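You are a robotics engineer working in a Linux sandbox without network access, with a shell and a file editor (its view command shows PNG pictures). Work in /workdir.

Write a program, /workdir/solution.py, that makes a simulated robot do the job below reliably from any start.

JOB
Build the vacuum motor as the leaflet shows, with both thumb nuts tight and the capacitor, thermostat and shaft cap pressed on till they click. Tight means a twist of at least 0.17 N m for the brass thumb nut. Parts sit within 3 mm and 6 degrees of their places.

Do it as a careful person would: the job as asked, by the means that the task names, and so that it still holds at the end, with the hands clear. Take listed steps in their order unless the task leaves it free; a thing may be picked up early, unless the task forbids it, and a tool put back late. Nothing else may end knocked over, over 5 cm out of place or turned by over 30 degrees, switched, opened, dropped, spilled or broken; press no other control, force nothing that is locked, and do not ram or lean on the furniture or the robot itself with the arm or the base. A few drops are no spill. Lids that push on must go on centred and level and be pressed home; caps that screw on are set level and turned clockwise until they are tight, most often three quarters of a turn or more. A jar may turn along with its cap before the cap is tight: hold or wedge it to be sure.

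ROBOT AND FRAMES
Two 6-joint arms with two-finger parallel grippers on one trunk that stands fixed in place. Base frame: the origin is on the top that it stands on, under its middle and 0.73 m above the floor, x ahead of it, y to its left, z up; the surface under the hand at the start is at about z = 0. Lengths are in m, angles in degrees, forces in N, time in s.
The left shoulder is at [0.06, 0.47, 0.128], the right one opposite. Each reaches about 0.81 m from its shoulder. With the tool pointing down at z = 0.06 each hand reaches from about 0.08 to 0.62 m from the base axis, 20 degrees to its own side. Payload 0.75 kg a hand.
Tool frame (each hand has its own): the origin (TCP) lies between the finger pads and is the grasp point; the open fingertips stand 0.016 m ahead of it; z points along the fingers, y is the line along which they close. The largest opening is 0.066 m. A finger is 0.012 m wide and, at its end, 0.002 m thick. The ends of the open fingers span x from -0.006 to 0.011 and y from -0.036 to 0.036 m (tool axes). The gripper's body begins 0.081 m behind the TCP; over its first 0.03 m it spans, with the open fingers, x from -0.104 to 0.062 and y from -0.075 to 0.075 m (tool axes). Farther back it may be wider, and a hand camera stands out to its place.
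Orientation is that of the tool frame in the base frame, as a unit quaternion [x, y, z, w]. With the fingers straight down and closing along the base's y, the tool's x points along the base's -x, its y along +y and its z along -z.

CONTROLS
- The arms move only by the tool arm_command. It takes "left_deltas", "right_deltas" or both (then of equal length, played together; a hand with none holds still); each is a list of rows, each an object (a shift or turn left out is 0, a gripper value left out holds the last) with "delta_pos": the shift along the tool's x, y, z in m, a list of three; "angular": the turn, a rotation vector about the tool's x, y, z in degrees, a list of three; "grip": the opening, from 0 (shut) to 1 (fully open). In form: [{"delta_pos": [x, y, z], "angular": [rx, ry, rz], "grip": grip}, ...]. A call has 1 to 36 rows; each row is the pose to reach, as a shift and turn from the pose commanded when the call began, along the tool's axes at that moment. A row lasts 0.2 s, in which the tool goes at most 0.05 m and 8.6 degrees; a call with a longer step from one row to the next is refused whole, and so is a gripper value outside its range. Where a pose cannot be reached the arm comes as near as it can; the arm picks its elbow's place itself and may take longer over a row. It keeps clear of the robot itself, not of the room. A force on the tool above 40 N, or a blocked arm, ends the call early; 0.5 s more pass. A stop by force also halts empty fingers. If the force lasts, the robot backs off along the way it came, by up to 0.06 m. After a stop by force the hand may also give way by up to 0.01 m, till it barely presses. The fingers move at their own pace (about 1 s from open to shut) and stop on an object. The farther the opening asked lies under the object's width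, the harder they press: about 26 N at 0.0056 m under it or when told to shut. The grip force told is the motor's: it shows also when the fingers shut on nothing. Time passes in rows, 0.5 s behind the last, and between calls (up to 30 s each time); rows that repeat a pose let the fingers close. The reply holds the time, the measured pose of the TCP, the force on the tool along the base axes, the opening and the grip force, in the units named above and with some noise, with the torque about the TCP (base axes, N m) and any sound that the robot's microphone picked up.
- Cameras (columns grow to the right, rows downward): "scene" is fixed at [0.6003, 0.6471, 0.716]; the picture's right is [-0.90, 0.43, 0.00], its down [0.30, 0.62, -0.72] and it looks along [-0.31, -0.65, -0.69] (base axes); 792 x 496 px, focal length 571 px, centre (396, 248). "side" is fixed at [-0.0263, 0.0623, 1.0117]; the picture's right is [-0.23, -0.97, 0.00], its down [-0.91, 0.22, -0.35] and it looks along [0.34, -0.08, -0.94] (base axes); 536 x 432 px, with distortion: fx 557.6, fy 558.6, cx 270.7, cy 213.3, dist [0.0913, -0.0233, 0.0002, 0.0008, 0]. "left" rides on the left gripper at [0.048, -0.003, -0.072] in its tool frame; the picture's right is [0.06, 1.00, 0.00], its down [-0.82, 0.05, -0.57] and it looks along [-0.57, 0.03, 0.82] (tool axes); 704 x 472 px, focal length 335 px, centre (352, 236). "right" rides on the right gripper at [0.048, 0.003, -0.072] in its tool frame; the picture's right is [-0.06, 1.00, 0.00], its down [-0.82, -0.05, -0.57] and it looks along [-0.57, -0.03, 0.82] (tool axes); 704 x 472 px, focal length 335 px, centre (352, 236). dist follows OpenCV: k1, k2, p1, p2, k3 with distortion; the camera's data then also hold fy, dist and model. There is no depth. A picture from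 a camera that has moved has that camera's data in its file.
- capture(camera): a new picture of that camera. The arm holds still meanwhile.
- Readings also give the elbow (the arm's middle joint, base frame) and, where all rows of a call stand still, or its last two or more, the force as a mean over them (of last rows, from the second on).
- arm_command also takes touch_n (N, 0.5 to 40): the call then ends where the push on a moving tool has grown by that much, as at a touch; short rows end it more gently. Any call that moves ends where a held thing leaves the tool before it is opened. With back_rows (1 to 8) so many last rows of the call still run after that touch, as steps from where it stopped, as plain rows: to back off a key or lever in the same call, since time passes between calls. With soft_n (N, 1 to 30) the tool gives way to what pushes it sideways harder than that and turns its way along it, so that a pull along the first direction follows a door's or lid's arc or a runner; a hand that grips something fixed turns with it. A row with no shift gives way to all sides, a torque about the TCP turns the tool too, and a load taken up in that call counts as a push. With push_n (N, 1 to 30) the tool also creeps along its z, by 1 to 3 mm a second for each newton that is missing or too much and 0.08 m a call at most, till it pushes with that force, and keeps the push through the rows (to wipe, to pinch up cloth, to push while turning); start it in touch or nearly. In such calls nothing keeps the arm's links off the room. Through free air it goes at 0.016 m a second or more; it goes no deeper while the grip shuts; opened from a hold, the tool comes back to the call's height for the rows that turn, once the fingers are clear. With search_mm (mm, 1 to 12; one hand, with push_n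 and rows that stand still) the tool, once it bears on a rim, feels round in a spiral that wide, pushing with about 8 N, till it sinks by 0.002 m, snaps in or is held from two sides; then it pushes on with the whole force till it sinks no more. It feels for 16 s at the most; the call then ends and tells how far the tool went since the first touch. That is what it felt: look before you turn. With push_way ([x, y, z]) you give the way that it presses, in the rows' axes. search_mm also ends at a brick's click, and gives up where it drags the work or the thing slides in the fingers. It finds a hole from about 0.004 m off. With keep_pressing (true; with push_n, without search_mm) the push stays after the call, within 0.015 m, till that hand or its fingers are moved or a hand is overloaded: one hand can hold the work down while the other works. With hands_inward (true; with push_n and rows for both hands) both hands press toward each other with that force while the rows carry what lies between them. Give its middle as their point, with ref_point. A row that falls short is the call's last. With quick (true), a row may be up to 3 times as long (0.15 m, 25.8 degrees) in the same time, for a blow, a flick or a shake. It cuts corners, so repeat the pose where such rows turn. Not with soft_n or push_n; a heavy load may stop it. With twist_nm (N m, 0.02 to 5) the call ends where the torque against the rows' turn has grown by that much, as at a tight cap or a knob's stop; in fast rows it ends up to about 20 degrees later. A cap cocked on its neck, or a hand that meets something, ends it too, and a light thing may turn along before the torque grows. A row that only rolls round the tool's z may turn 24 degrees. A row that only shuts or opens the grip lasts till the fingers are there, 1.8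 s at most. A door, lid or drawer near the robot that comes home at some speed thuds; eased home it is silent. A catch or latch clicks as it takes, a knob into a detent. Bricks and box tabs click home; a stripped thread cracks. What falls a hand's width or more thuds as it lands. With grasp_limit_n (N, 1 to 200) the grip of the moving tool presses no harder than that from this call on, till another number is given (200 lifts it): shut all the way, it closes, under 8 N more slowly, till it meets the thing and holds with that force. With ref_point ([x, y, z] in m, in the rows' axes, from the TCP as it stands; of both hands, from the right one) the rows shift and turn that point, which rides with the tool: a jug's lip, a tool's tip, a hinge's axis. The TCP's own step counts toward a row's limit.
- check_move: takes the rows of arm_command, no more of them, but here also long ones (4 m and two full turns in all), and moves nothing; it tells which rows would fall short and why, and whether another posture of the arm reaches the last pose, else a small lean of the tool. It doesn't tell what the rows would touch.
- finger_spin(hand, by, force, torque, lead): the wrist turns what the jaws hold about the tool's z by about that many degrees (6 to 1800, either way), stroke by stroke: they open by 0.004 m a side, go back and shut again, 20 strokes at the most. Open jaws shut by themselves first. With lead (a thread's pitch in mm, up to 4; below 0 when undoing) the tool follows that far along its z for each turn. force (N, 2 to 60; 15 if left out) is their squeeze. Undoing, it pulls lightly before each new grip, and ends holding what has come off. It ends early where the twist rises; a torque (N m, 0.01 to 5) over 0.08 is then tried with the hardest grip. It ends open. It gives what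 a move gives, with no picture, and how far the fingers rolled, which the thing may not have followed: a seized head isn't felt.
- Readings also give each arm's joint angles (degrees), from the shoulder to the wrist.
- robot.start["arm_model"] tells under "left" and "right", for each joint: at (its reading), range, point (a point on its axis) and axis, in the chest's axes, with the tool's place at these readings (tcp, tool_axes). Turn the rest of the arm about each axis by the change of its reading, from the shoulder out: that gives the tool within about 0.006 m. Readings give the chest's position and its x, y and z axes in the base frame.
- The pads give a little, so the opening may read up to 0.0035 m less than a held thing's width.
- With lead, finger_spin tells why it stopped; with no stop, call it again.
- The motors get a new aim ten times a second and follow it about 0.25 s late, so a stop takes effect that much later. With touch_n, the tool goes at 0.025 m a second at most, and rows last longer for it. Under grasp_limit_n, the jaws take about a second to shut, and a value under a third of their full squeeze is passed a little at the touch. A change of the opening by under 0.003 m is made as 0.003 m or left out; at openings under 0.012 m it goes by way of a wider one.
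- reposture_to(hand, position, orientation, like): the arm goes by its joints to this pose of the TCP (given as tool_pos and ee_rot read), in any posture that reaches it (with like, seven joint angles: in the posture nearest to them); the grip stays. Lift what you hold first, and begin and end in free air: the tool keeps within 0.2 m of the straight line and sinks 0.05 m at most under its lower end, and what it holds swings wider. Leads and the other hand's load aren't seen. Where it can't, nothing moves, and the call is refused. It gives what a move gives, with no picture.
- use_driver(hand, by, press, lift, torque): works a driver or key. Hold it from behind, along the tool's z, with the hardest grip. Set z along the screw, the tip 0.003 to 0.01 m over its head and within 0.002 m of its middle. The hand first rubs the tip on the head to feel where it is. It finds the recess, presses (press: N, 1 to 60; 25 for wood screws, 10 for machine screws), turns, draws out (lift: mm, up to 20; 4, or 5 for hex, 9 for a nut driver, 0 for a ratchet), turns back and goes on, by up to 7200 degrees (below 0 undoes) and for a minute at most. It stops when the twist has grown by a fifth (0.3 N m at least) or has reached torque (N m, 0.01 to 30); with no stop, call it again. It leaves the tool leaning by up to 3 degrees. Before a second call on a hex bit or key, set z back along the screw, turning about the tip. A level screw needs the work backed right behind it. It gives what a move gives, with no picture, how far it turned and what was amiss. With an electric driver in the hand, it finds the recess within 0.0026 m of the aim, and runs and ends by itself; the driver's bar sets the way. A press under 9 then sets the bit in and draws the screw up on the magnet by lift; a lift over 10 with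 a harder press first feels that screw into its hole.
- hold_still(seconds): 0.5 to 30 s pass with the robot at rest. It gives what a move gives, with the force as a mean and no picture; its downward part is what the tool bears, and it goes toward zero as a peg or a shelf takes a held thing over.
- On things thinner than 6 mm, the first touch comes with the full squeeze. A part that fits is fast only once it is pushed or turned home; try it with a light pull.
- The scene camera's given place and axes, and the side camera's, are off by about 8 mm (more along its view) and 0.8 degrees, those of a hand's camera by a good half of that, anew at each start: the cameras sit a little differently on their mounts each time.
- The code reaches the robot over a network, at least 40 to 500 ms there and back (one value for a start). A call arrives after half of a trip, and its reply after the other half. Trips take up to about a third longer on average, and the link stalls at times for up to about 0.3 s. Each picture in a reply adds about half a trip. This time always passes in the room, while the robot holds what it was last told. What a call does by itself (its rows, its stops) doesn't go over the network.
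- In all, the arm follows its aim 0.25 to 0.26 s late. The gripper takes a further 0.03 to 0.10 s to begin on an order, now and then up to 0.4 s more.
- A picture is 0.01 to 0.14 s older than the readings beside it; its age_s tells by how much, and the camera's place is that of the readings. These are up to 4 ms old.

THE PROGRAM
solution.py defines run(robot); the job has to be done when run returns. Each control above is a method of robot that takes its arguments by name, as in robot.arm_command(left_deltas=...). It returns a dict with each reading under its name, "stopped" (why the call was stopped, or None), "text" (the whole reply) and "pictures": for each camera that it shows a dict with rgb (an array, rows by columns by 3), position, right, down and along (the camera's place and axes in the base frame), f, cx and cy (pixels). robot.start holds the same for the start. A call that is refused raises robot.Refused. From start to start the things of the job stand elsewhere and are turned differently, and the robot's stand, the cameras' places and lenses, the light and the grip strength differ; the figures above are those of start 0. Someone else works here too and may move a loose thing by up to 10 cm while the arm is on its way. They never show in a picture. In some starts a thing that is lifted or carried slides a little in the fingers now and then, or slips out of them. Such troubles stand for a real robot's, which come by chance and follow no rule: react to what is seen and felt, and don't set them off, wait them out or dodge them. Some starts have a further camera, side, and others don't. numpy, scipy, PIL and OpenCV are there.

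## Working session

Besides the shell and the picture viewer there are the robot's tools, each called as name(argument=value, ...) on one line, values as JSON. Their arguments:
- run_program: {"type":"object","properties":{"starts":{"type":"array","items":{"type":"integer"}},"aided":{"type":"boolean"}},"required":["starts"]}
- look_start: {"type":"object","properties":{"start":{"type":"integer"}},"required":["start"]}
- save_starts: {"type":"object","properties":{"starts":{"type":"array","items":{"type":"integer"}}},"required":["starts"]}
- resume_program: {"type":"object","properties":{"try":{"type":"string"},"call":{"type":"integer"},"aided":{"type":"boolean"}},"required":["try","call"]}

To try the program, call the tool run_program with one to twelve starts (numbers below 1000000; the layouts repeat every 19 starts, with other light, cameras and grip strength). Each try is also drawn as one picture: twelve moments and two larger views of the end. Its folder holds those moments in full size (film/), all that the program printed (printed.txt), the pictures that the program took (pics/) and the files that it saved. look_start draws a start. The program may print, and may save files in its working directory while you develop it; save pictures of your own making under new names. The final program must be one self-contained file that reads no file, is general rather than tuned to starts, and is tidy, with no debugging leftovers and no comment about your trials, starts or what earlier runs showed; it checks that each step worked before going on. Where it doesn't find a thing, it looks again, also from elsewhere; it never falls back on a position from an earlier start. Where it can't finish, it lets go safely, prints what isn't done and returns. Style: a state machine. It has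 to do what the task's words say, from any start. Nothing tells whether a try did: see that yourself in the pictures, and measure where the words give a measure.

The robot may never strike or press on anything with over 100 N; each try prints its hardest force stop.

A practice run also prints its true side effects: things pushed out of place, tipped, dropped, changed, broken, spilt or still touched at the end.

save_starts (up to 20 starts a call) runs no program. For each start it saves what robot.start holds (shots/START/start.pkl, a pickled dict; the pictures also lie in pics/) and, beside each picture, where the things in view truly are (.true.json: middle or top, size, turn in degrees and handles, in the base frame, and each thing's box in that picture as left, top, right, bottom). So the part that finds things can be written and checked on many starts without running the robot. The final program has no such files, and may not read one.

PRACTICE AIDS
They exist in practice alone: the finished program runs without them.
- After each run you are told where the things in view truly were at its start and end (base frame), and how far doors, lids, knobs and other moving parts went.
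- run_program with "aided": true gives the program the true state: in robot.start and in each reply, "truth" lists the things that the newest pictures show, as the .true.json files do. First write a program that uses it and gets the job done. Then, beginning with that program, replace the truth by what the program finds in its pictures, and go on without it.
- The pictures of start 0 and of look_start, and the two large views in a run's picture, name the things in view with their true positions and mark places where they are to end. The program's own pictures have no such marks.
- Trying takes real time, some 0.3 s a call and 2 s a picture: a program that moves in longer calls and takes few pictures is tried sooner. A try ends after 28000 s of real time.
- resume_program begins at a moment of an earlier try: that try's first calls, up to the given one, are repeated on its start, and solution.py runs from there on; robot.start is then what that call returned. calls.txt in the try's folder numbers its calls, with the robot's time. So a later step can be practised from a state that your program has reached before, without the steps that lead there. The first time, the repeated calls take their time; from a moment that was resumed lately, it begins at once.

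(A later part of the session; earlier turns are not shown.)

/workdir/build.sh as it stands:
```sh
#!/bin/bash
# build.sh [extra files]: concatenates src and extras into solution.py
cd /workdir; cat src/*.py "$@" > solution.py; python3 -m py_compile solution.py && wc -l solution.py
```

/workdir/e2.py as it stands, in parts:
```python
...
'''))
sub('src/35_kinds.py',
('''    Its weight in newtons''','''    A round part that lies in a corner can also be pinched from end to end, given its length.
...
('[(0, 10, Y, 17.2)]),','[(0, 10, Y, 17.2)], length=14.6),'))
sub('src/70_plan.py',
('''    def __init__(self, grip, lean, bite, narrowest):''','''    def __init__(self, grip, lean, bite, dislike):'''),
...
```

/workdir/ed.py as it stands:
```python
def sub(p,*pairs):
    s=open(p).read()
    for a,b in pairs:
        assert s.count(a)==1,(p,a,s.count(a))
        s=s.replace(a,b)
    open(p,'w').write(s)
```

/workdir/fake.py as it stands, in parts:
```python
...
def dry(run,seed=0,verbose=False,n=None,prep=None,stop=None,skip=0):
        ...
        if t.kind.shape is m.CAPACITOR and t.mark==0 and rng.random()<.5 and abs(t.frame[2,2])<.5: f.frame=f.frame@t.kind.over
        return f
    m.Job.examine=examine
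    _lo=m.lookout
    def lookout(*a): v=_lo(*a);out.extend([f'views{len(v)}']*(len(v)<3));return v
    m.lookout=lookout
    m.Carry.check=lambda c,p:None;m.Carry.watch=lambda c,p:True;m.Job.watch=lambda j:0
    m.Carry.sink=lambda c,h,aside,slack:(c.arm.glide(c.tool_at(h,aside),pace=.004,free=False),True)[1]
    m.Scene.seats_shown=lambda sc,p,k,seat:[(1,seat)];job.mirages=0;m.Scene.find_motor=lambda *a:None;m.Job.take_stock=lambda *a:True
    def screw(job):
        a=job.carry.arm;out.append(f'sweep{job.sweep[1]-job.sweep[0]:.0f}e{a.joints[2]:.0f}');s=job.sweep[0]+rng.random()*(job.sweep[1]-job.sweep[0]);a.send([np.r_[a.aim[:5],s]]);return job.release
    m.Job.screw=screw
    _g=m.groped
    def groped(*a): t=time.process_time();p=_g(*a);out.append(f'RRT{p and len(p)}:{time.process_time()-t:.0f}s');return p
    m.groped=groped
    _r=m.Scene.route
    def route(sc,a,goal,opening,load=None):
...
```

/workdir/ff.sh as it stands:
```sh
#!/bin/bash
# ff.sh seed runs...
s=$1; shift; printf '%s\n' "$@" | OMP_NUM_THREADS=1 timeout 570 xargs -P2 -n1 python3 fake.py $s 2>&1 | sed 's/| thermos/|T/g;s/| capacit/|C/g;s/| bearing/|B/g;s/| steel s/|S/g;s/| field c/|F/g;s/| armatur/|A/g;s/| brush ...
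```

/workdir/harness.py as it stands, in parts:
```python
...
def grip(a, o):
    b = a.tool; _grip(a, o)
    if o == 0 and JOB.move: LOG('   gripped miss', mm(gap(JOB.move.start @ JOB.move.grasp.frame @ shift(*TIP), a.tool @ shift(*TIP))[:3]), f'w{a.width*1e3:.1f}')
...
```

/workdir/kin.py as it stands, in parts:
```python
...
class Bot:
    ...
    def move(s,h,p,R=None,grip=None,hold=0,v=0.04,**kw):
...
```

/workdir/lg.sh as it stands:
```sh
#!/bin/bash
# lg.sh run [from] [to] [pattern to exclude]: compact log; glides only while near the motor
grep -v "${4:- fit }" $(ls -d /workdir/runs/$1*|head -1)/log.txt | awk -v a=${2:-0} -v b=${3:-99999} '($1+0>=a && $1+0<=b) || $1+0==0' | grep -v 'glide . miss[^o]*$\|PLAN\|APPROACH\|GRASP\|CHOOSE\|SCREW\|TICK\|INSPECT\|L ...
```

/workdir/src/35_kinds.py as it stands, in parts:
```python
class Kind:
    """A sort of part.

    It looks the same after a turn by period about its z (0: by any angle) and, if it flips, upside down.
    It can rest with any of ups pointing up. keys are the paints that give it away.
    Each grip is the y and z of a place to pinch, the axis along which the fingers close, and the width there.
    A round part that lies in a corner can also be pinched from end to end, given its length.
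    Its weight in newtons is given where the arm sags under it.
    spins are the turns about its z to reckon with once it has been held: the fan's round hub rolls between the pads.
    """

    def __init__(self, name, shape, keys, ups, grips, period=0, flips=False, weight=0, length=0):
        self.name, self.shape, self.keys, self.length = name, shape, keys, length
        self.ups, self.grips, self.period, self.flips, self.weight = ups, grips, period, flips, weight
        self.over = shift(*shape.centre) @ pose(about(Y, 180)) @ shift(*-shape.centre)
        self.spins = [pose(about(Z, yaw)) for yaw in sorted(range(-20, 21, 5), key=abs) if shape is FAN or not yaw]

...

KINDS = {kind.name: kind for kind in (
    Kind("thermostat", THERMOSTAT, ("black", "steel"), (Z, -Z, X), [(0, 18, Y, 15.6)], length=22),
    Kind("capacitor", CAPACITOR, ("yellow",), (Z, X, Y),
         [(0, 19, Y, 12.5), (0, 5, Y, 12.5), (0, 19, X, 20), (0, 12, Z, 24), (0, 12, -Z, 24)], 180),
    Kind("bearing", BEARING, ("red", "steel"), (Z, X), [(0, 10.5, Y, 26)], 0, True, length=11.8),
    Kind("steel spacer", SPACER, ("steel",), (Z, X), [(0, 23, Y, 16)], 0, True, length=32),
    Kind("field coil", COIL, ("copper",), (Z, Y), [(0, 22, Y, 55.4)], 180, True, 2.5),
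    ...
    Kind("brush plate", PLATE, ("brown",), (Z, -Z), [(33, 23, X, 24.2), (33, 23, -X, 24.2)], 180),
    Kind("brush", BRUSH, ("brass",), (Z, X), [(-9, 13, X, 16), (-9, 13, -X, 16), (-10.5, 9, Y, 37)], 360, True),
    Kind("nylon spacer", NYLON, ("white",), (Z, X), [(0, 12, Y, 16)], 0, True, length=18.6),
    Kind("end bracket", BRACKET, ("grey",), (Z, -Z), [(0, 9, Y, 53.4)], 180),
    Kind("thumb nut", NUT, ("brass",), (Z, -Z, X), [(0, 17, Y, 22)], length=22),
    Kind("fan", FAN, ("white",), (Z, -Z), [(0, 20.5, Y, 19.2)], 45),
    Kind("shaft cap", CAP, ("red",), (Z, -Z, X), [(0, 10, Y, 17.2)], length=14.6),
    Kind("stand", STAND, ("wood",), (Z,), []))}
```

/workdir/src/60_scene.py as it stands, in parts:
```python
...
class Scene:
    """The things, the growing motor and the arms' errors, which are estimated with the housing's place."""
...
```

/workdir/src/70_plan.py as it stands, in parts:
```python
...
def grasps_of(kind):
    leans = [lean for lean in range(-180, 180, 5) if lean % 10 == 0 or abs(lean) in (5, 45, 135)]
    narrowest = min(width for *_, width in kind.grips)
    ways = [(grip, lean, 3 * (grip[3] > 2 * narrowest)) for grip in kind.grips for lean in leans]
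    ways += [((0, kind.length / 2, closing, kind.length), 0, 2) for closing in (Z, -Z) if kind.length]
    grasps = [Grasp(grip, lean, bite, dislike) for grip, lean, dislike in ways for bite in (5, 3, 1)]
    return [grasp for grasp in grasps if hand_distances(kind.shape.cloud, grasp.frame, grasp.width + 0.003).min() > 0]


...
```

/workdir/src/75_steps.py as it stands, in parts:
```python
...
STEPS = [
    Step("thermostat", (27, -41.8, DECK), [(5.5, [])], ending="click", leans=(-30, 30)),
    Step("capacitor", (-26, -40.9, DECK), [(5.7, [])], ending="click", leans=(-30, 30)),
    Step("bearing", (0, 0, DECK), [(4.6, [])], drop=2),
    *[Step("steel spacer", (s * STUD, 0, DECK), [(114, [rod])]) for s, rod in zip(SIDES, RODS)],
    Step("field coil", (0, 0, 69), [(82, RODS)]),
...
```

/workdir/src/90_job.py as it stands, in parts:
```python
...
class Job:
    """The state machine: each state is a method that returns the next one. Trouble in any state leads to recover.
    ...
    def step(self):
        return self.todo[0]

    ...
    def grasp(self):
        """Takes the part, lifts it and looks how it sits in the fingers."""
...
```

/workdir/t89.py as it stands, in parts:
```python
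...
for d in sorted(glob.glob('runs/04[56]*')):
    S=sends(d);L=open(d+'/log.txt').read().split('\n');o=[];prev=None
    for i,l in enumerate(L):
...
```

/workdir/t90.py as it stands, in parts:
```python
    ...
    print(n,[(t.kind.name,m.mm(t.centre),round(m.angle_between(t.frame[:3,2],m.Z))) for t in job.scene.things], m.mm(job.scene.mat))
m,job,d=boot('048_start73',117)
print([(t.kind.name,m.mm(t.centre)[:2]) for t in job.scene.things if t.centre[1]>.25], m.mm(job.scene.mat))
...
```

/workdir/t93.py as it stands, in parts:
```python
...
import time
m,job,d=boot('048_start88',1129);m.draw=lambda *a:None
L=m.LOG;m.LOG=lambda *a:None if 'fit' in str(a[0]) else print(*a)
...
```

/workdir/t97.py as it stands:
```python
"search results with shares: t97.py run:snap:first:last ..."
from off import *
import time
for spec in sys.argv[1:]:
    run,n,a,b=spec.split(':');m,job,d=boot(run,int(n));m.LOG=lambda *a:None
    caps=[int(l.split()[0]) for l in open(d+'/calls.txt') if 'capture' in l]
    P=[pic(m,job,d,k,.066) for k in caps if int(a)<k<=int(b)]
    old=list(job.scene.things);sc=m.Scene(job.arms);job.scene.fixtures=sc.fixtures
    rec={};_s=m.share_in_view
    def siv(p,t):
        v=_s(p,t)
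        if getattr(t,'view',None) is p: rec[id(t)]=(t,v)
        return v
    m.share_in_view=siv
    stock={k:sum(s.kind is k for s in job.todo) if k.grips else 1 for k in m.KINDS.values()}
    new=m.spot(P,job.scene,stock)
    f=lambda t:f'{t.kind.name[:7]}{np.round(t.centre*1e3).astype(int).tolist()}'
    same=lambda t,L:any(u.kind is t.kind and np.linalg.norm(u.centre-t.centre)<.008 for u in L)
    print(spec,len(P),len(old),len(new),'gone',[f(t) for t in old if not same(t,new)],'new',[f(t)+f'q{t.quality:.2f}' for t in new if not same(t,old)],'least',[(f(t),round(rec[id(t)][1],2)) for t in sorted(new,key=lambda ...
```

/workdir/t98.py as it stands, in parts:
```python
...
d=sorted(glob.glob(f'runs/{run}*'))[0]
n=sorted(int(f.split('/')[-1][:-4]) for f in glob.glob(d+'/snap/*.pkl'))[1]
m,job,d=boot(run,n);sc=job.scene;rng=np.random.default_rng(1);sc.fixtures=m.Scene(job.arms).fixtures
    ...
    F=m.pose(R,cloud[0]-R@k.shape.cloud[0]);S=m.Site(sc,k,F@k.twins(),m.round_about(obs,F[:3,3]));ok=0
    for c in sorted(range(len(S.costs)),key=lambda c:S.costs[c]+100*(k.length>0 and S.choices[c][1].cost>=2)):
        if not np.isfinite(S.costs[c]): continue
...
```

```bash
cd /workdir && cat > e3.py <<'E'
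from ed import sub
sub('src/35_kinds.py',
('''    A round part that lies in a corner can also be pinched from end to end, given its length.
''','''    makeshifts are further grips, which only serve to get it out of a corner.
'''),
('weight=0, length=0):','weight=0, makeshifts=()):'),
('self.keys, self.length = name, shape, keys, length','self.keys, self.makeshifts = name, shape, keys, makeshifts'),
('''KINDS = {''','''def endwise(length):
    return [(0, length / 2, closing, length) for closing in (Z, -Z)]


KINDS = {'''),
('[(0, 18, Y, 15.6)], length=22),','[(0, 18, Y, 15.6)],\n         makeshifts=endwise(22) + [(0, 5, Y, 15.6)]),'),
('length=11.8','makeshifts=endwise(11.8)'),('length=32','makeshifts=endwise(32)'),('length=18.6','makeshifts=endwise(18.6)'),
('[(0, 17, Y, 22)], length=22),','[(0, 17, Y, 22)], makeshifts=endwise(22) + [(0, 5, Y, 14.4)]),'),
('length=14.6','makeshifts=endwise(14.6)'),
('(-10.5, 9, Y, 37)], 360, True),','(-10.5, 9, Y, 37)], 360, True,\n         makeshifts=[(y, 9, Z, 18) for y in (0, -10, -19)]),'))
sub('src/70_plan.py',
('''    ways += [((0, kind.length / 2, closing, kind.length), 0, 2) for closing in (Z, -Z) if kind.length]
''','''    for grip in kind.makeshifts:
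        axial = grip[2] @ Z and not kind.period
        ways += [(grip, lean, 2) for lean in ([0] if axial else range(-180, 180, 15))]
'''))
E
python3 e3.py; ./build.sh; awk 'length>120' src/*.py; sed -i 's/k.length>0/len(k.makeshifts)>0/g' t98.py
export OMP_NUM_THREADS=1; (python3 t98.py 049_start93 base 250 > o1.txt 2>&1 &  (python3 t98.py 049_start93 near 250) > o2.txt 2>&1; wait); cat o1.txt o2.txt | cut -c1-2500; W=200 ./lg.sh 049_start73 105 200 | grep -v '^[0-9]* [0-9]*s off\|RECOVER\|SEARCH' | head -20
```

```text
2571 solution.py
brush [-0.  0.  1.] r 133 gap 12; brush [1. 0. 0.] r 126 gap 5; capacitor [-0.  0.  1.] r 124 gap 8; thermostat [1. 0. 0.] r 116 gap 5; brush [-0.  0.  1.] r 129 gap 14; brush [1. 0. 0.] r 122 gap 5; brush [1. 0. 0.] r 133 gap 8; thumb nut [1. 0. 0.] r 123 gap 4; steel spacer [1. 0. 0.] r 120 gap 4; capacitor [0. 1. 0.] r 123 gap 3; capacitor [0. 1. 0.] r 124 gap 5; brush [1. 0. 0.] r 129 gap 11; brush [-0.  0.  1.] r 125 gap 5; thermostat [-0.  0.  1.] r 116 gap 5; brush [1. 0. 0.] r 126 gap 6; shaft cap [1. 0. 0.] r 126 gap 10; brush [-0.  0.  1.] r 121 gap 4; brush [-0.  0.  1.] r 133 gap 14; brush [-0.  0.  1.] r 121 gap 4; nylon spacer [1. 0. 0.] r 117 gap 4; 
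 base 250 none/plain/ends [(('bearing', 'side'), [0, 21, 2]), (('bearing', 'up'), [0, 16, 0]), (('brush', 'side'), [5, 0, 12]), (('brush', 'up'), [6, 10, 2]), (('capacitor', 'side'), [2, 8, 0]), (('capacitor', 'up'), [1, 5, 0]), (('fan', 'up'), [0, 9, 0]), (('nylon spacer', 'side'), [1, 15, 3]), (('nylon spacer', 'up'), [0, 15, 0]), (('shaft cap', 'side'), [1, 6, 1]), (('shaft cap', 'up'), [0, 6, 0]), (('steel spacer', 'side'), [1, 14, 4]), (('steel spacer', 'up'), [0, 22, 0]), (('thermostat', 'side'), [1, 9, 1]), (('thermostat', 'up'), [1, 11, 0]), (('thumb nut', 'side'), [1, 9, 6]), (('thumb nut', 'up'), [0, 23, 0])]

 near 250 none/plain/ends [(('bearing', 'side'), [0, 26, 2]), (('bearing', 'up'), [0, 18, 0]), (('brush', 'side'), [0, 0, 6]), (('brush', 'up'), [0, 7, 0]), (('capacitor', 'side'), [0, 19, 0]), (('capacitor', 'up'), [1, 10, 0]), (('fan', 'up'), [0, 7, 0]), (('nylon spacer', 'side'), [0, 13, 2]), (('nylon spacer', 'up'), [0, 22, 0]), (('shaft cap', 'side'), [0, 10, 1]), (('shaft cap', 'up'), [0, 8, 0]), (('steel spacer', 'side'), [0, 26, 2]), (('steel spacer', 'up'), [0, 25, 0]), (('thermostat', 'side'), [0, 5, 7]), (('thermostat', 'up'), [3, 4, 0]), (('thumb nut', 'side'), [0, 8, 2]), (('thumb nut', 'up'), [0, 16, 0])]
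0 0s SURVEY thermostat cpu2 19:14 59MB
105 222s ! arm_command None ['heard: snap']
105 222s press 22 off [0.5 -0. -5.9] [-0. 0.2 0.] F[0.4, -1.5, 22.3] w14.7 ['snap']
109 226s SHOWS l True 0.72 shown 1.00 [0.1 0. -0.2] [0.5 0.3 -0.]
110 226s SHOWS r True 0.65 shown 1.00 [0. 0. -0.1] [-0.1 0.4 -0.]
110 226s move left lean -40 24.0 cost 12.0 [202. 85.6 22.]
116 249s seen capacitor q1.78 lead 0.82 n0 at [218.2 437.4 11.1] moved [1.5 0.5 1.] 2deg tilt 90 mark 0.06
119 255s ! arm_command None ["left hand out of reach, approached as far as the arm can: row 2 (row 2: the arm would meet the robot's body; short by 0.004 m and 0.0 degrees)"]
119 255s TROUBLE the arm was stopped
161 318s move left lean -130 12.5 cost 6.4 [148. 156. 10.]
165 352s seen capacitor q1.81 lead 0.20 n0 at [218. 436.5 10.6] moved [1. -0.8 0.3] 0deg tilt 90 
167 360s seen capacitor q1.76 lead 0.36 n1 at [218.4 437.3 11.1] moved [1.4 0. 0.9] 179deg tilt 90 mark 0.03
170 375s seen capacitor q1.76 lead 0.37 n2 at [218.4 437.3 11.1] moved [1.4 0. 0.9] 179deg tilt 90 mark 0.02
173 391s seen capacitor q1.76 lead 0.45 n3 at [218.4 437.3 11.1] moved [1.4 0. 0.9] 179deg tilt 90 mark 0.05
173 391s move left lean 50 12.5 cost 4.0 [214. 106.4 22.]
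177 405s seen capacitor q1.78 lead 0.46 n3 at [218.3 437.1 11.3] moved [-0. -0.2 0.2] 0deg tilt 90 mark 0.09
182 417s gripped miss [-0.2 -0.4 4.8] w11.8
184 420s CHECK held [6.8 -0. -0.4] [0. -0.6 0.1] w11.8 
184 420s PUT_DOWN capacitor cpu146 19:28 191MB
186 426s CHECK held [7. -0. -0.4] [-0.2 -0.6 0.1] w11.8 
```

```bash
cd /workdir && python3 - <<'E'
import glob,re
specs=[]
for d in sorted(glob.glob('runs/049_*'))+sorted(glob.glob('runs/048_*')):
    if d.endswith('049_start93') or d.endswith('048_start73') or d.endswith('048_start88'): continue
    r=d.split('/')[-1];sn=sorted(int(f.split('/')[-1][:-4]) for f in glob.glob(d+'/snap/*.pkl'))
    if '049' in r: specs.append(f'{r}:{sn[1]}:-1:{sn[1]}')
    for l in open(d+'/log.txt'):
        if ' SEARCH' in l:
            a=int(l.split()[0]);b=[x for x in sn if x>a]
            if b: specs.append(f'{r}:{b[0]}:{a}:{b[0]}')
open('specs.txt','w').write('\n'.join(specs)+'\n');print(len(specs))
from ed import sub
sub('t97.py',("    old=list","    if int(a)<0: P=[p for p in P if p.arm.name=='left'][:8]+[p for p in P if p.arm.name=='right'][:8]\n    old=list"),("round(rec[id(t)][1],2)","round(float(rec[id(t)][1]),2)"),("[:2]],flush","[:1]],flush"))
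E
export OMP_NUM_THREADS=1; timeout 570 xargs -P2 -n1 python3 t97.py < specs.txt 2>&1 | cut -c1-260
```

```text
30
049_start100:54:-1:54 16 19 19 gone [] new [] least [('end bra[408, -155, 19]', 1.0)]
049_start101:58:-1:58 16 19 19 gone [] new [] least [('shaft c[146, -290, 9]', 0.77)]
049_start101:354:317:354 17 13 13 gone [] new [] least [('nylon s[155, -11, 9]', 0.86)]
049_start73:62:-1:62 16 19 19 gone [] new [] least [('end bra[395, -106, 19]', 1.0)]
049_start73:161:124:161 17 18 18 gone [] new [] least [('stand[348, 178, 26]', 0.95)]
049_start88:289:253:289 17 15 15 gone [] new [] least [('steel s[309, -97, 20]', 0.92)]
049_start88:682:642:682 19 6 6 gone [] new [] least [('stand[393, 120, 26]', 1.0)]
049_start88:56:-1:56 16 19 19 gone [] new [] least [('brush[377, -233, 20]', 0.97)]
049_start92:1204:1168:1204 17 3 3 gone [] new [] least [('stand[348, 177, 26]', 1.0)]
049_start92:62:-1:62 16 19 19 gone [] new [] least [('end bra[394, -108, 20]', 1.0)]
049_start94:58:-1:58 16 19 19 gone [] new [] least [('brush[495, 47, 21]', 0.71)]
049_start95:58:-1:58 16 19 19 gone [] new [] least [('steel s[163, 184, 16]', 0.84)]
049_start96:56:-1:56 16 19 19 gone [] new [] least [('field c[337, 308, 30]', 0.85)]
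049_start97:58:-1:58 16 19 19 gone [] new [] least [('brush p[459, 298, 29]', 0.96)]
049_start97:231:194:231 17 17 17 gone [] new [] least [('brush[427, -134, 20]', 0.99)]
049_start98:58:-1:58 16 19 19 gone [] new [] least [('bearing[317, -120, 17]', 0.87)]
049_start98:899:863:899 17 5 5 gone [] new [] least [('stand[391, 226, 24]', 1.0)]
048_start79:206:170:206 17 17 17 gone [] new [] least [('armatur[335, 245, 30]', 0.86)]
049_start99:60:-1:60 16 19 19 gone [] new [] least [('armatur[484, 11, 29]', 0.95)]
048_start81:443:407:443 17 12 12 gone [] new [] least [('brush p[421, 255, 29]', 0.96)]
048_start79:295:254:295 19 16 16 gone [] new [] least [('armatur[335, 245, 29]', 0.99)]
048_start82:94:58:94 17 19 19 gone [] new [] least [('steel s[244, 350, 28]', 0.93)]
048_start82:764:724:764 19 7 7 gone [] new [] least [('end bra[419, 116, 19]', 1.0)]
048_start82:143:103:143 19 19 19 gone [] new [] least [('field c[354, 472, 24]', 0.8)]
048_start85:962:922:962 19 5 5 gone [] new [] least [('shaft c[318, -246, 19]', 0.95)]
048_start85:368:332:368 17 14 14 gone [] new [] least [('brush[497, -113, 21]', 0.82)]
048_start86:118:82:118 17 19 19 gone [] new [] least [('armatur[321, 258, 29]', 0.92)]
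048_start86:382:342:382 19 17 17 gone [] new [] least [('armatur[322, 257, 29]', 0.89)]
048_start89:603:567:603 17 9 9 gone [] new [] least [('end bra[427, -40, 19]', 1.0)]
048_start91:370:334:370 17 13 13 gone [] new [] least [('armatur[286, 114, 30]', 0.97)]
```

```bash
cd /workdir && rm -rf src_bak_051 && cp -r src src_bak_051 && cat > exp.py <<'E'
def PREP(job):
    job.scene.fixtures = Scene(job.arms).fixtures; job.troubles = []
def STOP(job, name): return len(job.todo) < len(STEPS)
E
echo "049_start93 63" > resume.txt; ls runs/049_start93/snap/63.pkl; ./build.sh harness.py exp.py
```

```text
runs/049_start93/snap/63.pkl
2730 solution.py
```

resume_program(try="049_start93", call=63)

```text
start 93: the program ran to its end; ended at 319 s after 110 calls; force stops 0; side effects: none; picture: runs/051_start93/film.png
truly, at the start (base frame, m): motor housing middle [0.32, -0.01, 0.092], turned -90.0 degrees; ball bearing middle [0.354, 0.232, 0.018], turned -73.0 degrees; ball bearing middle [0.208, 0.012, 0.013], turned 95.0 degrees; long steel spacer middle [0.327, 0.363, 0.028], turned 124.0 degrees; short nylon spacer middle [0.237, -0.222, 0.022], turned 1.0 degrees; long steel spacer middle [0.265, 0.337, 0.028], turned -148.0 degrees; short nylon spacer middle [0.202, -0.116, 0.01], turned 32.0 degrees; field coil middle [0.429, 0.335, 0.03], turned -53.0 degrees; armature middle [0.324, 0.159, 0.031], turned -175.0 degrees; brush plate middle [0.46, 0.205, 0.029], turned -90.0 degrees; carbon brush middle [0.51, -0.201, 0.021], turned -174.0 degrees; carbon brush middle [0.453, -0.07, 0.021], turned 173.0 degrees; end bracket middle [0.456, 0.035, 0.019], turned -107.0 degrees; cooling fan middle [0.322, -0.386, 0.024], turned -178.0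 degrees; brass thumb nut middle [0.269, -0.186, 0.023], turned -107.0 degrees; brass thumb nut middle [0.377, -0.243, 0.023], turned 133.0 degrees
truly, at the end (base frame, m): motor housing middle [0.32, -0.01, 0.092], turned -90.0 degrees; ball bearing middle [0.354, 0.232, 0.018], turned -73.0 degrees; ball bearing middle [0.208, 0.012, 0.013], turned 95.0 degrees; long steel spacer middle [0.327, 0.363, 0.028], turned 124.0 degrees; short nylon spacer middle [0.237, -0.222, 0.022], turned 1.0 degrees; long steel spacer middle [0.265, 0.337, 0.028], turned -148.0 degrees; short nylon spacer middle [0.202, -0.116, 0.01], turned 32.0 degrees; field coil middle [0.429, 0.335, 0.03], turned -53.0 degrees; armature middle [0.312, 0.158, 0.031], turned -175.0 degrees; brush plate middle [0.46, 0.205, 0.029], turned -90.0 degrees; carbon brush middle [0.51, -0.201, 0.021], turned -174.0 degrees; carbon brush middle [0.453, -0.07, 0.021], turned 173.0 degrees; end bracket middle [0.456, 0.035, 0.019], turned -107.0 degrees; cooling fan middle [0.322, -0.386, 0.024], turned -178.0 degrees; brass thumb nut middle [0.269, -0.186, 0.023], turned -107.0 degrees; brass thumb nut middle [0.377, -0.243, 0.023], turned 133.0 degrees
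calls 173 t 318.0
```

```bash
cd /workdir; W=170 ./lg.sh 051_start93 0 700 | grep -v '^[0-9]* [0-9]*s off' | head -50; grep 'glide\|PLAN' runs/051_start93/log.txt | sed -n 1,12p | cut -c1-160; f=$(ls runs/051_start93/dbg | head -4); python3 - <<'E'
import cv2,glob,numpy as np
fs=sorted(glob.glob('/workdir/runs/051_start93/dbg/*'))
print([f.split('/')[-1] for f in fs][:12])
ims=[cv2.resize(cv2.imread(f),None,fx=.5,fy=.5,interpolation=cv2.INTER_AREA) for f in fs[:6]]
cv2.imwrite('/workdir/v/a.png',cv2.resize(np.vstack([np.hstack(ims[:3]),np.hstack(ims[3:])]),None,fx=.75,fy=.75,interpolation=cv2.INTER_AREA))
E
```

```text
63 0s SEARCH thermostat cpu1 20:32 52MB
100 178s move left lean 0 22.0 cost 6.1 [174.5 150.5 7.8]
105 215s seen thermostat q1.34 lead 0.52 n0 at [77.2 352.2 4.4] moved [-0.3 2.5 -3.2] 1deg tilt 90 
110 223s gripped miss [0.3 -0.1 0.4] w20.9
112 225s CHECK held [-0.6 -1.5 -0.1] [0.3 0.1 0.1] w20.9 
112 225s PUT_DOWN thermostat cpu36 20:33 190MB
115 231s CHECK held [-0.4 -1.5 -0.1] [0.2 -0.1 0.1] w20.9 
120 239s move left lean -50 15.6 cost 3.8 [184. 156. 0.]
125 247s seen thermostat q1.19 lead 1.11 n0 at [185.9 149.3 7.1] moved [2. -5.8 0.5] 1deg tilt 90 
130 255s gripped miss [-0.9 0.3 0.3] w14.8
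132 258s CHECK held [-0.5 0.4 -0.5] [0.8 0.7 -0.] w14.8 
132 258s PUT_DOWN thermostat cpu39 20:34 166MB
134 263s CHECK held [-0.6 0.5 -0.] [0.9 1.2 -0.] w14.8 
139 271s move left lean 10 15.6 cost 1.4 goal
144 277s seen thermostat q0.91 lead 1.00 n0 at [184. 153.3 9.7] moved [-0.5 -1.9 2.9] 1deg tilt 1 
149 284s gripped miss [0. 0.2 -0.4] w15.0
151 287s CHECK held [0.4 0.2 -0.] [0.4 -0.7 -0.] w15.0 
151 287s BRING thermostat cpu41 20:34 162MB
154 298s INSERT thermostat cpu42 20:34 162MB
156 298s CHECK held [0.5 0.2 -0.3] [0.4 -0.5 -0.] w15.0 
156 298s WATCH [-1.7 -0.1 13.5] [0.6 0.6 0.5] held [0.1 0.2 0.3] [0.4 -0.5 -0.]
159 300s CHECK held [0.2 0.2 0.3] [0.5 -0.5 -0.] w15.0 
159 300s WATCH [0.5 0.5 11.9] [-0.1 -0.6 0.7] held [0. 0.2 0.6] [0.5 -0.6 -0.]
162 305s shove off [0.2 -1.1 -0.7] [0. -0.2 0.4] F[1.0, -3.8, 14.5] w15.0 
166 311s CLICK thermostat cpu43 20:34 166MB
167 312s press 12 off [0. -0.4 -4.1] [0. -0.1 0.4] F[-2.4, 5.7, 9.8] w15.0 
168 314s ! arm_command None ['heard: snap']
168 314s press 17 off [-0.4 -0.1 -5.3] [0.1 0.1 0.4] F[-2.9, 4.7, 13.0] w15.0 ['snap']
172 318s SHOWS l True 0.73 shown 1.00 [-0.5 0.2 0.] [0.8 0.1 -0.]
173 318s SHOWS r True 0.60 shown 1.00 [0.3 -0. 0.1] [0.3 0.4 -0.]
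173 318s ABORT
100 178s PLAN thermostat cpu30 20:33 180MB
106 218s    glide l miss [ 1.3  1.3 -0.6] [ 0.2 -0.2 -0.4] F[1.0, 0.1, 4.3] M[0.21, 0.07, 0.04] w36.0  
107 220s    glide l miss [ 0.7  1.1 -0.5] [ 0.3 -0.3 -0.1] F[0.4, -0.5, 3.9] M[0.25, 0.04, -0.07] w36.0  
108 221s    glide l miss [-0.1 -0.2  0.3] [-0.1  0.3  0.2] F[0.5, -1.2, 10.7] M[0.12, 0.11, -0.05] w35.9  
111 225s    glide l miss [ 0.8 -0.8  0.1] [-0.1 -0.1 -0.1] F[0.2, 1.4, -7.1] M[-0.21, -0.03, 0.07] w20.9  
116 233s    glide l miss [ 0.6 -0.6  0.1] [-0.2  0.  -0.1] F[0.4, -0.6, 4.1] M[0.19, 0.11, -0.01] w20.9  
117 235s    glide l miss [-0.1 -0.9  2.7] [-0.4  0.1 -0.1] F[-1.6, 3.6, 18.6] M[0.44, 0.1, -0.01] w20.9  
120 239s    glide l miss [ 0.4 -0.8  0.6] [-0.2 -0.   0. ] F[1.1, -1.4, -6.0] M[-0.18, -0.08, 0.0] w35.9  
120 239s PLAN thermostat cpu36 20:33 190MB
126 250s    glide l miss [-0.8 -1.  -1.3] [0.1 0.1 0.1] F[-5.0, 4.7, 1.8] M[0.04, 0.21, -0.11] w29.9  
127 252s    glide l miss [ 0.3 -0.2 -0.3] [0.2 0.2 0.3] F[1.3, -0.3, 3.2] M[0.08, 0.16, -0.18] w29.9  
128 253s    glide l miss [-0.9  0.2  0.3] [ 0.  -0.2 -0.1] F[1.3, 0.5, 6.4] M[0.05, 0.12, -0.14] w29.6  
['0105_left.jpg', '0112_left.jpg', '0115_left.jpg', '0125_left.jpg', '0132_left.jpg', '0134_left.jpg', '0144_left.jpg', '0151_left.jpg', '0156_left.jpg', '0156_right.jpg', '0159_left.jpg', '0159_right.jpg']
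```

View /workdir/v/a.png

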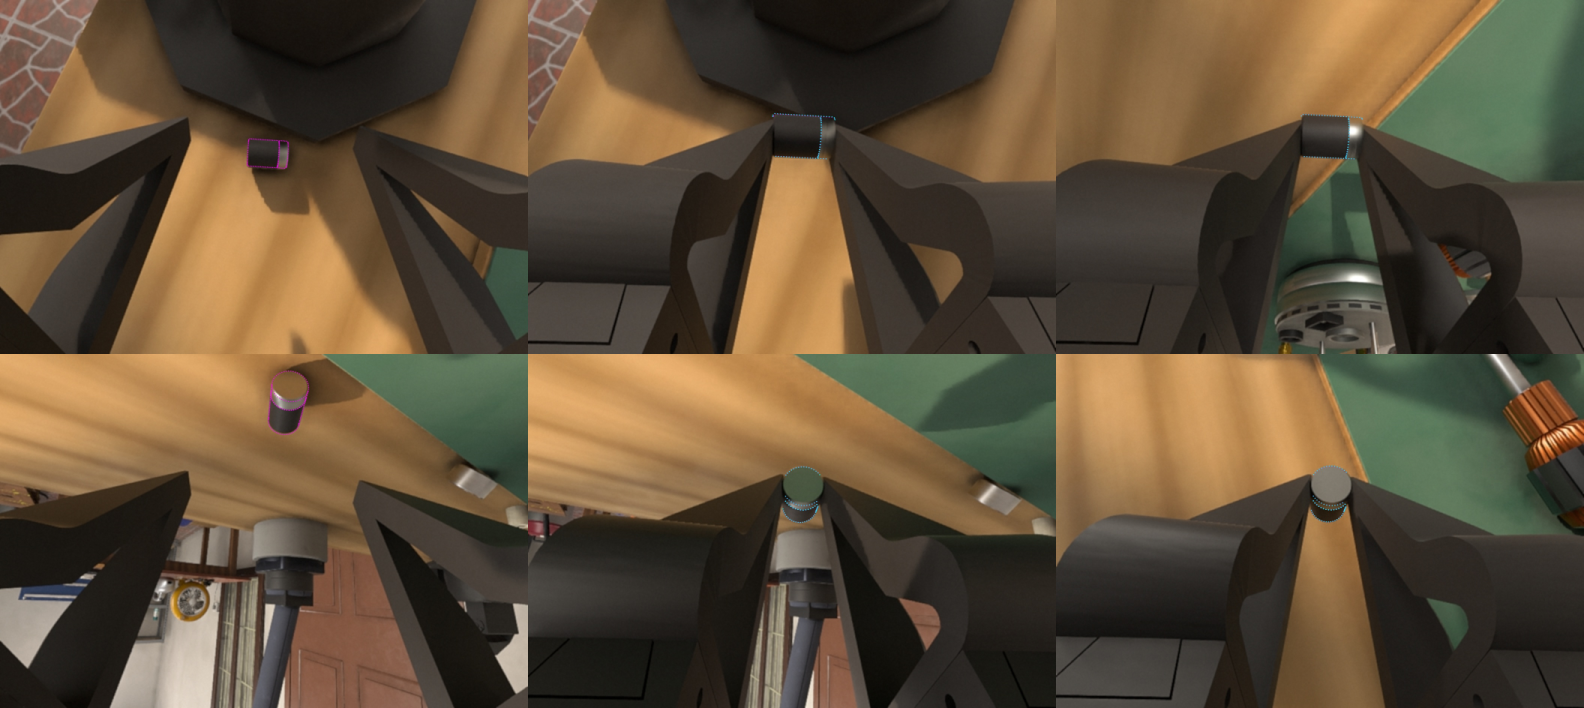

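```bash
cd /workdir && echo 'def PREP(job): pass' > exp.py && sed -i 's/;job.mirages=0/;job.mirages=0;job.scene.fixtures=m.Scene(job.arms).fixtures/' fake.py && ./ff.sh 1 049_start73 049_start94 049_start95 049_start96 049_start97 049_start98 049_start100 049_start101
```

```text
049_start73 1 cpu58 sim1150 |T l50 l10* |C l-40(12) l-120 l-45 ^30/24x12 <put_down 8s> l10* |B r40* ^25/15x25 |S l30* |S l30* |F l5* |A l40* l40* ^33/9x27 |P l10* |b r10 l10* ^29/10x28 |b r20* |n l10* |n r20* |E r10 l10* |N r10 l10* sweep57e34 |N r10 l5* sweep102e55 |B l-30* |f r30* |c r30*
049_start94 1 cpu73 sim1121 |T l-130 <plan 7s> ^18/11x20 r50 l10* |C l-90 <plan 15s> l50 l10* |B l40* ^30/20x24 |S l30* |S l30* |F l5* |A l-80 ^24/16x26 l40* ^36/12x30 |P l10* ^32/8x28 |b l20* ^26/7x28 |b r30 ^27/20x16 l5* ^29/10x16 |n l30* |n r20* |E l30* |N l10* sweep99e79 |N r10 l5* sweep66e58 |B r30* |f r45* |c r30*
049_start95 1 cpu49 sim1130 |T l60 ^23/15x20 r10* |C l50 l50 r10* |B l40* RRT4:0s ^30/20x16 |S l30* |S l20* |F l10* |A l100 ^17/10x15 l40* ^33/9x15 |P l20* |b r0* ^27/9x25 |b r20 ^26/19x16 r-5* ^29/10x16 |n r-70 ^14/8x16 l50* |n r10* |E r10* |N r10 l5* sweep96e49 |N r5* sweep99e57 |B r10* |f r10* |c r20*
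049_start96 1 cpu66 sim1120 |T l-90 l-30* ^30/19x18 |C l-45 RRT4:1s l50 ^19/11x12 r10* ^26/15x22 |B r-30* ^30/20x15 |S l-40* |S l20* |F l5* |A l-50* ^32/9x27 |P l10* |b r-5* ^29/10x22 |b r-75 r-135(7) r-135(7) ^20/13x25 l0* |n r20* ^30/8x16 |n r10* |E r10* |N r10 ^28/20x17 l5* sweep99e60 |N r5* sweep96e66 |B r10* |f r10* |c r5*
049_start97 1 cpu67 sim1077 |T l50 l10* |C l-180 <plan 9s> l-45 l10* |B l40* ^27/17x27 <bring 19s> |S l30* |S l30* |F l5* |A r45* ^33/9x32 |P l10* ^33/8x28 |b l10* ^29/10x28 |b r10 l10* ^27/8x16 |n l30* |n r20* |E l10* |N l5* ^30/8x22 sweep105e79 |N r10 l5* sweep60e57 |B r30* |f l30* |c l30*
049_start98 1 cpu60 sim1139 |T l-45 l10* |C l50 l-90 <plan 7s> ^18/12x16 l-50 l10* |B l40* ^27/17x31 |S l30* |S l-40* |F l5* |A l50* ^31/7x32 |P l10* |b l0* ^29/10x29 |b r10 l10* ^26/8x16 |n r40* ^29/8x31 |n r20* |E r40* |N r10 l5* ^30/8x16 sweep93e79 |N r140 r60 ^14/7x24 l5* sweep66e58 |B l20* |f r45* |c r30*
049_start100 1 cpu42 sim1038 |T l-40 ^20/14x14 l10* |C r-50 ^17/11x14 r10* |B l30* ^25/14x17 |S l30* |S l-40* |F l5* |A l-50* ^32/9x27 |P l10* |b r10* ^27/8x21 |b r10 ^18/11x12 l5* ^29/10x12 |n l10* |n r10* |E r20* |N r10 l5* ^29/8x19 sweep93e76 |N r5* sweep93e45 |B l10* |f r20* |c r20*
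049_start101 1 cpu52 sim1119 |T l-30* ^21/10x19 |C l-180 <plan 7s> ^16/10x11 l-30*(6) |B l40* ^25/15x20 |S l30* |S l30* |F l5* |A l100 ^25/17x26 r40* ^36/12x26 |P l10* ^32/8x24 |b l10* ^29/10x24 |b r10 l0* ^29/10x22 |n l20* |n l0* |E l10* |N r10 l5* ^30/8x19 sweep102e87 |N r10 l5* sweep60e67 |B l10* |f r30* |c r60(6) ^18/11x9 l5*
```

```bash
cd /workdir && ./sm.sh 049_start97 049_start101 049_start98 049_start100 | grep -v ': [lr][-0-9]*\* I[ Iw]* L[ w]* + [-+]$' | cut -c1-170; grep -h spins runs/049_*/log.txt | sed 's/np.float64//g' | cut -c1-110
```

```text
== 049_start97
0-106 247s thermosta: l50 l10* I L p12 p17 + +
106-183 172s capacitor: l-180 l-45 slid l10* slid I W w W w slid W wwL p12 p17 + +
183-261 196s bearing: l40* [191!e part is not where it was] l-40* I sL + +
261-298 79s steel spa: l30* I L - +
298-336 90s steel spa: l30* I L - +
370-407 91s armature: r45* slid I I L + -
453-488 78s brush: l10* I L - - +
488-537 111s brush: r10 l10* I L + +
599-638 85s end brack: l10* v I I L + +
638-803 304s thumb nut: l5* I L C C C C C C C C C T C T + -
803-1017 402s thumb nut: r10 l5* I w W wL C C C C C C C C C C C C C T + -
1017-1054 80s bearing: r30* I W ww I w W wsL + +
1054-1085 67s fan: l30* I W wwL - +
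1085-1119 74s shaft cap: r30* I W wsL p12 + +
1119-1123 15s : 
== 049_start101
0-116 255s thermosta: l-30* I slid W wwsss W wwL p12 p17 + +
116-169 120s capacitor: l-180 l-30* I sL p12 p17 + +
199-236 80s steel spa: l30* I L - +
236-272 79s steel spa: l30* I L - +
307-412 237s armature: l100 [314!e part is not where it was] l80 l40* I W ww I L - - +
412-468 100s brush pla: l10* I I sssw I L + +
495-545 99s brush: r10 l0* I L + +
576-608 66s nylon spa: l5* I sL + +
646-825 328s thumb nut: r10 l5* I w W wsL C C C C C C C C T C T + -
825-1064 416s thumb nut: r10 l5* I ssL C C C C C C C C C C C C C T C T + -
1064-1100 68s bearing: l10* I slid ww I W wwsL + +
1100-1132 71s fan: r30* I sL + -
1132-1185 132s shaft cap: r100 r-30* I L p12 + +
1185-1189 13s : 
== 049_start98
0-108 215s thermosta: l-45 l10* I W wwsL p12 p17 + +
108-160 92s capacitor: l50 l10* I L p12 p17 p22 + +
187-225 78s steel spa: l30* I L - +
225-265 76s steel spa: l-40* slid I L + +
265-300 73s field coi: l5* I Ls + +
300-350 106s armature: l50* l40* I slid wws I sL - - +
350-398 83s brush pla: l10* I slid ww I ss I L + +
398-431 64s brush: l0* I W w slid wLsw + +
431-481 100s brush: r10 l10* I W wwL + +
581-802 349s thumb nut: r10 l5* I sL C C C C C C C C C T C T C T + -
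802-1147 621s thumb nut: r140 r60 l5* [856 stopped in row 6 (left hand): the held thing left the tool; ] [856!the part slipped] l-80 r60 l5* I sL C C C C C C C C C C C C 
1182-1213 99s fan: r45* I slid W wwsL + -
1213-1244 59s shaft cap: r30* I W wwsL p12 + +
1244-1248 12s : 
== 049_start100
0-104 238s thermosta: l-40 l10* I sL p12 p17 + +
104-161 130s capacitor: r-50 l-45 l10* slid I sL p12 p17 + +
190-227 84s steel spa: l30* I L - +
227-264 85s steel spa: l40* I L - +
298-349 124s armature: l-50* l50* I I L - - +
421-471 106s brush: r10 l5* I L + +
536-575 89s end brack: r20* v I I L + +
575-752 333s thumb nut: r10 l5* I sL C C C C C C C C C T + -
752-920 296s thumb nut: r5* I sL C C C C C C C C C T C T - +
986-1016 70s shaft cap: r20* I L p12 - +
1016-1020 14s : 
985 2048s    spins [((0.55), 0)]
986 2048s    spins [((0.59), 0), ((0.59), 5)]
1131 2250s    spins [((0.57), 0), ((0.56), -5), ((0.53), 5)]
1132 2250s    spins []
1188 2189s    spins [((0.6), 0), ((0.56), 5), ((0.51), 10)]
1189 2189s    spins [((0.63), 0), ((0.63), 5)]
1081 1894s    spins [((0.57), 0), ((0.5), -5)]
1082 1894s    spins [((0.67), 0), ((0.66), 5)]
1231 2235s    spins [((0.58), 0), ((0.57), 5), ((0.5), 10)]
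1232 2235s    spins []
1104 1836s    spins [((0.56), 0), ((0.54), 5)]
1105 1836s    spins []
1019 1695s    spins [((0.61), 0), ((0.53), -5), ((0.54), 5)]
1020 1695s    spins [((0.75), 0), ((0.53), -5), ((0.75), 5)]
1055 1688s    spins [((0.61), 0), ((0.59), -5), ((0.55), 5)]
1056 1688s    spins [((0.74), 0), ((0.54), -5), ((0.74), 5)]
1084 2296s    spins []
1085 2296s    spins [((0.64), 0), ((0.53), -5), ((0.62), 5)]
1212 2266s    spins [((0.57), 0), ((0.54), 5)]
1213 2266s    spins []
1036 1813s    spins [((0.59), 0), ((0.51), -5), ((0.52), 5)]
1037 1813s    spins [((0.71), 0), ((0.52), -5), ((0.7), 5)]
```

```bash
cd /workdir && ./sm.sh 049_start96 | grep brush; cat > t99.py <<'E'
from fake import *
def prep(m,job):
    print([(m.mm(t.centre),t.frame[2,:3].round(1),t.slant) for t in job.scene.things if t.kind.name=='brush'])
    if sys.argv[1]=='old':
        for k in m.KINDS.values(): k.makeshifts=()
    _p=m.Job.plan
    def plan(j):
        o=_p(j)
        if j.move and j.step.kind.name=='brush': print(j.move.grasp.lean,j.move.grasp.width,round(j.move.cost,1),j.move.start[2,:3].round(1),m.mm(j.move.start[:3,3]),'->',j.move.end[2,:3].round(1),m.mm(j.move.end[:3,3]))
        return o
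    plan.__name__='plan';m.Job.plan=plan
dry('049_start96',1,prep=prep,stop=lambda j,n:j.step.kind.name=='nylon spacer')
E
export OMP_NUM_THREADS=1; (python3 t99.py old > o1.txt 2>&1 & python3 t99.py new > o2.txt 2>&1; wait); cat o1.txt o2.txt
```

```text
381-428 68s brush pla: l10* I I s I L + +
428-460 57s brush: r-5* I W wwL + +
460-499 85s brush: l-70 v r-10* v I sL + +
[(array([ 302.2, -123.1,   20.7]), array([-0.,  0.,  1.]), 0), (array([450.9,  -0.5,  19.6]), array([ 1., -0., -0.]), 0)]
-5 0.016 2.2 [-0.  0.  1.] [ 305.2 -133.2   12.1] -> [0. 0. 1.] [223.1  -9.1 132.4]
-70 0.037 5.6 [ 1. -0. -0.] [460.9   9.1  20.1] -> [1. 0. 0.] [269.  196.6  20. ]
-130 0.037 6.8 [ 1. -0.  0.] [268.9 196.9  20. ] -> [ 0.  0. -1.] [246.9 197.3  30. ]
-130 0.037 6.8 [ 1. -0.  0.] [268.5 194.   20. ] -> [ 0.  0. -1.] [246.9 197.3  30. ]
0 0.016 1.9 [-0.  0.  1.] [246.6 197.   12. ] -> [0. 0. 1.] [308.1  -8.  132.4]
[(array([ 302.2, -123.1,   20.7]), array([-0.,  0.,  1.]), 0), (array([450.9,  -0.5,  19.6]), array([ 1., -0., -0.]), 0)]
-5 0.016 2.2 [-0.  0.  1.] [ 305.2 -133.2   12.1] -> [0. 0. 1.] [223.1  -9.1 132.4]
-75 0.018000000000000002 5.3 [ 1. -0. -0.] [460.9   9.1  20.1] -> [1. 0. 0.] [ 329.6 -182.5   20. ]
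-135 0.037 7.0 [ 1.  0. -0.] [ 329.4 -182.3   20. ] -> [ 0.  0. -1.] [246.9 197.3  30. ]
-135 0.037 7.0 [ 1.  0. -0.] [ 328.2 -185.2   20. ] -> [ 0.  0. -1.] [246.9 197.3  30. ]
0 0.016 1.9 [-0. -0.  1.] [246.6 197.   12. ] -> [0. 0. 1.] [308.1  -8.  132.4]
```

```bash
cd /workdir && rm -rf src_bak_052 && cp -r src src_bak_052 && ./build.sh && python3 lint.py | grep -v 'UNDEFINED top' ; cp solution.py sol_052.py && ./build.sh harness.py exp.py
```

```text
2571 solution.py
unused globals []
unused attrs set()
unused local outline {'eye'}
2728 solution.py
```

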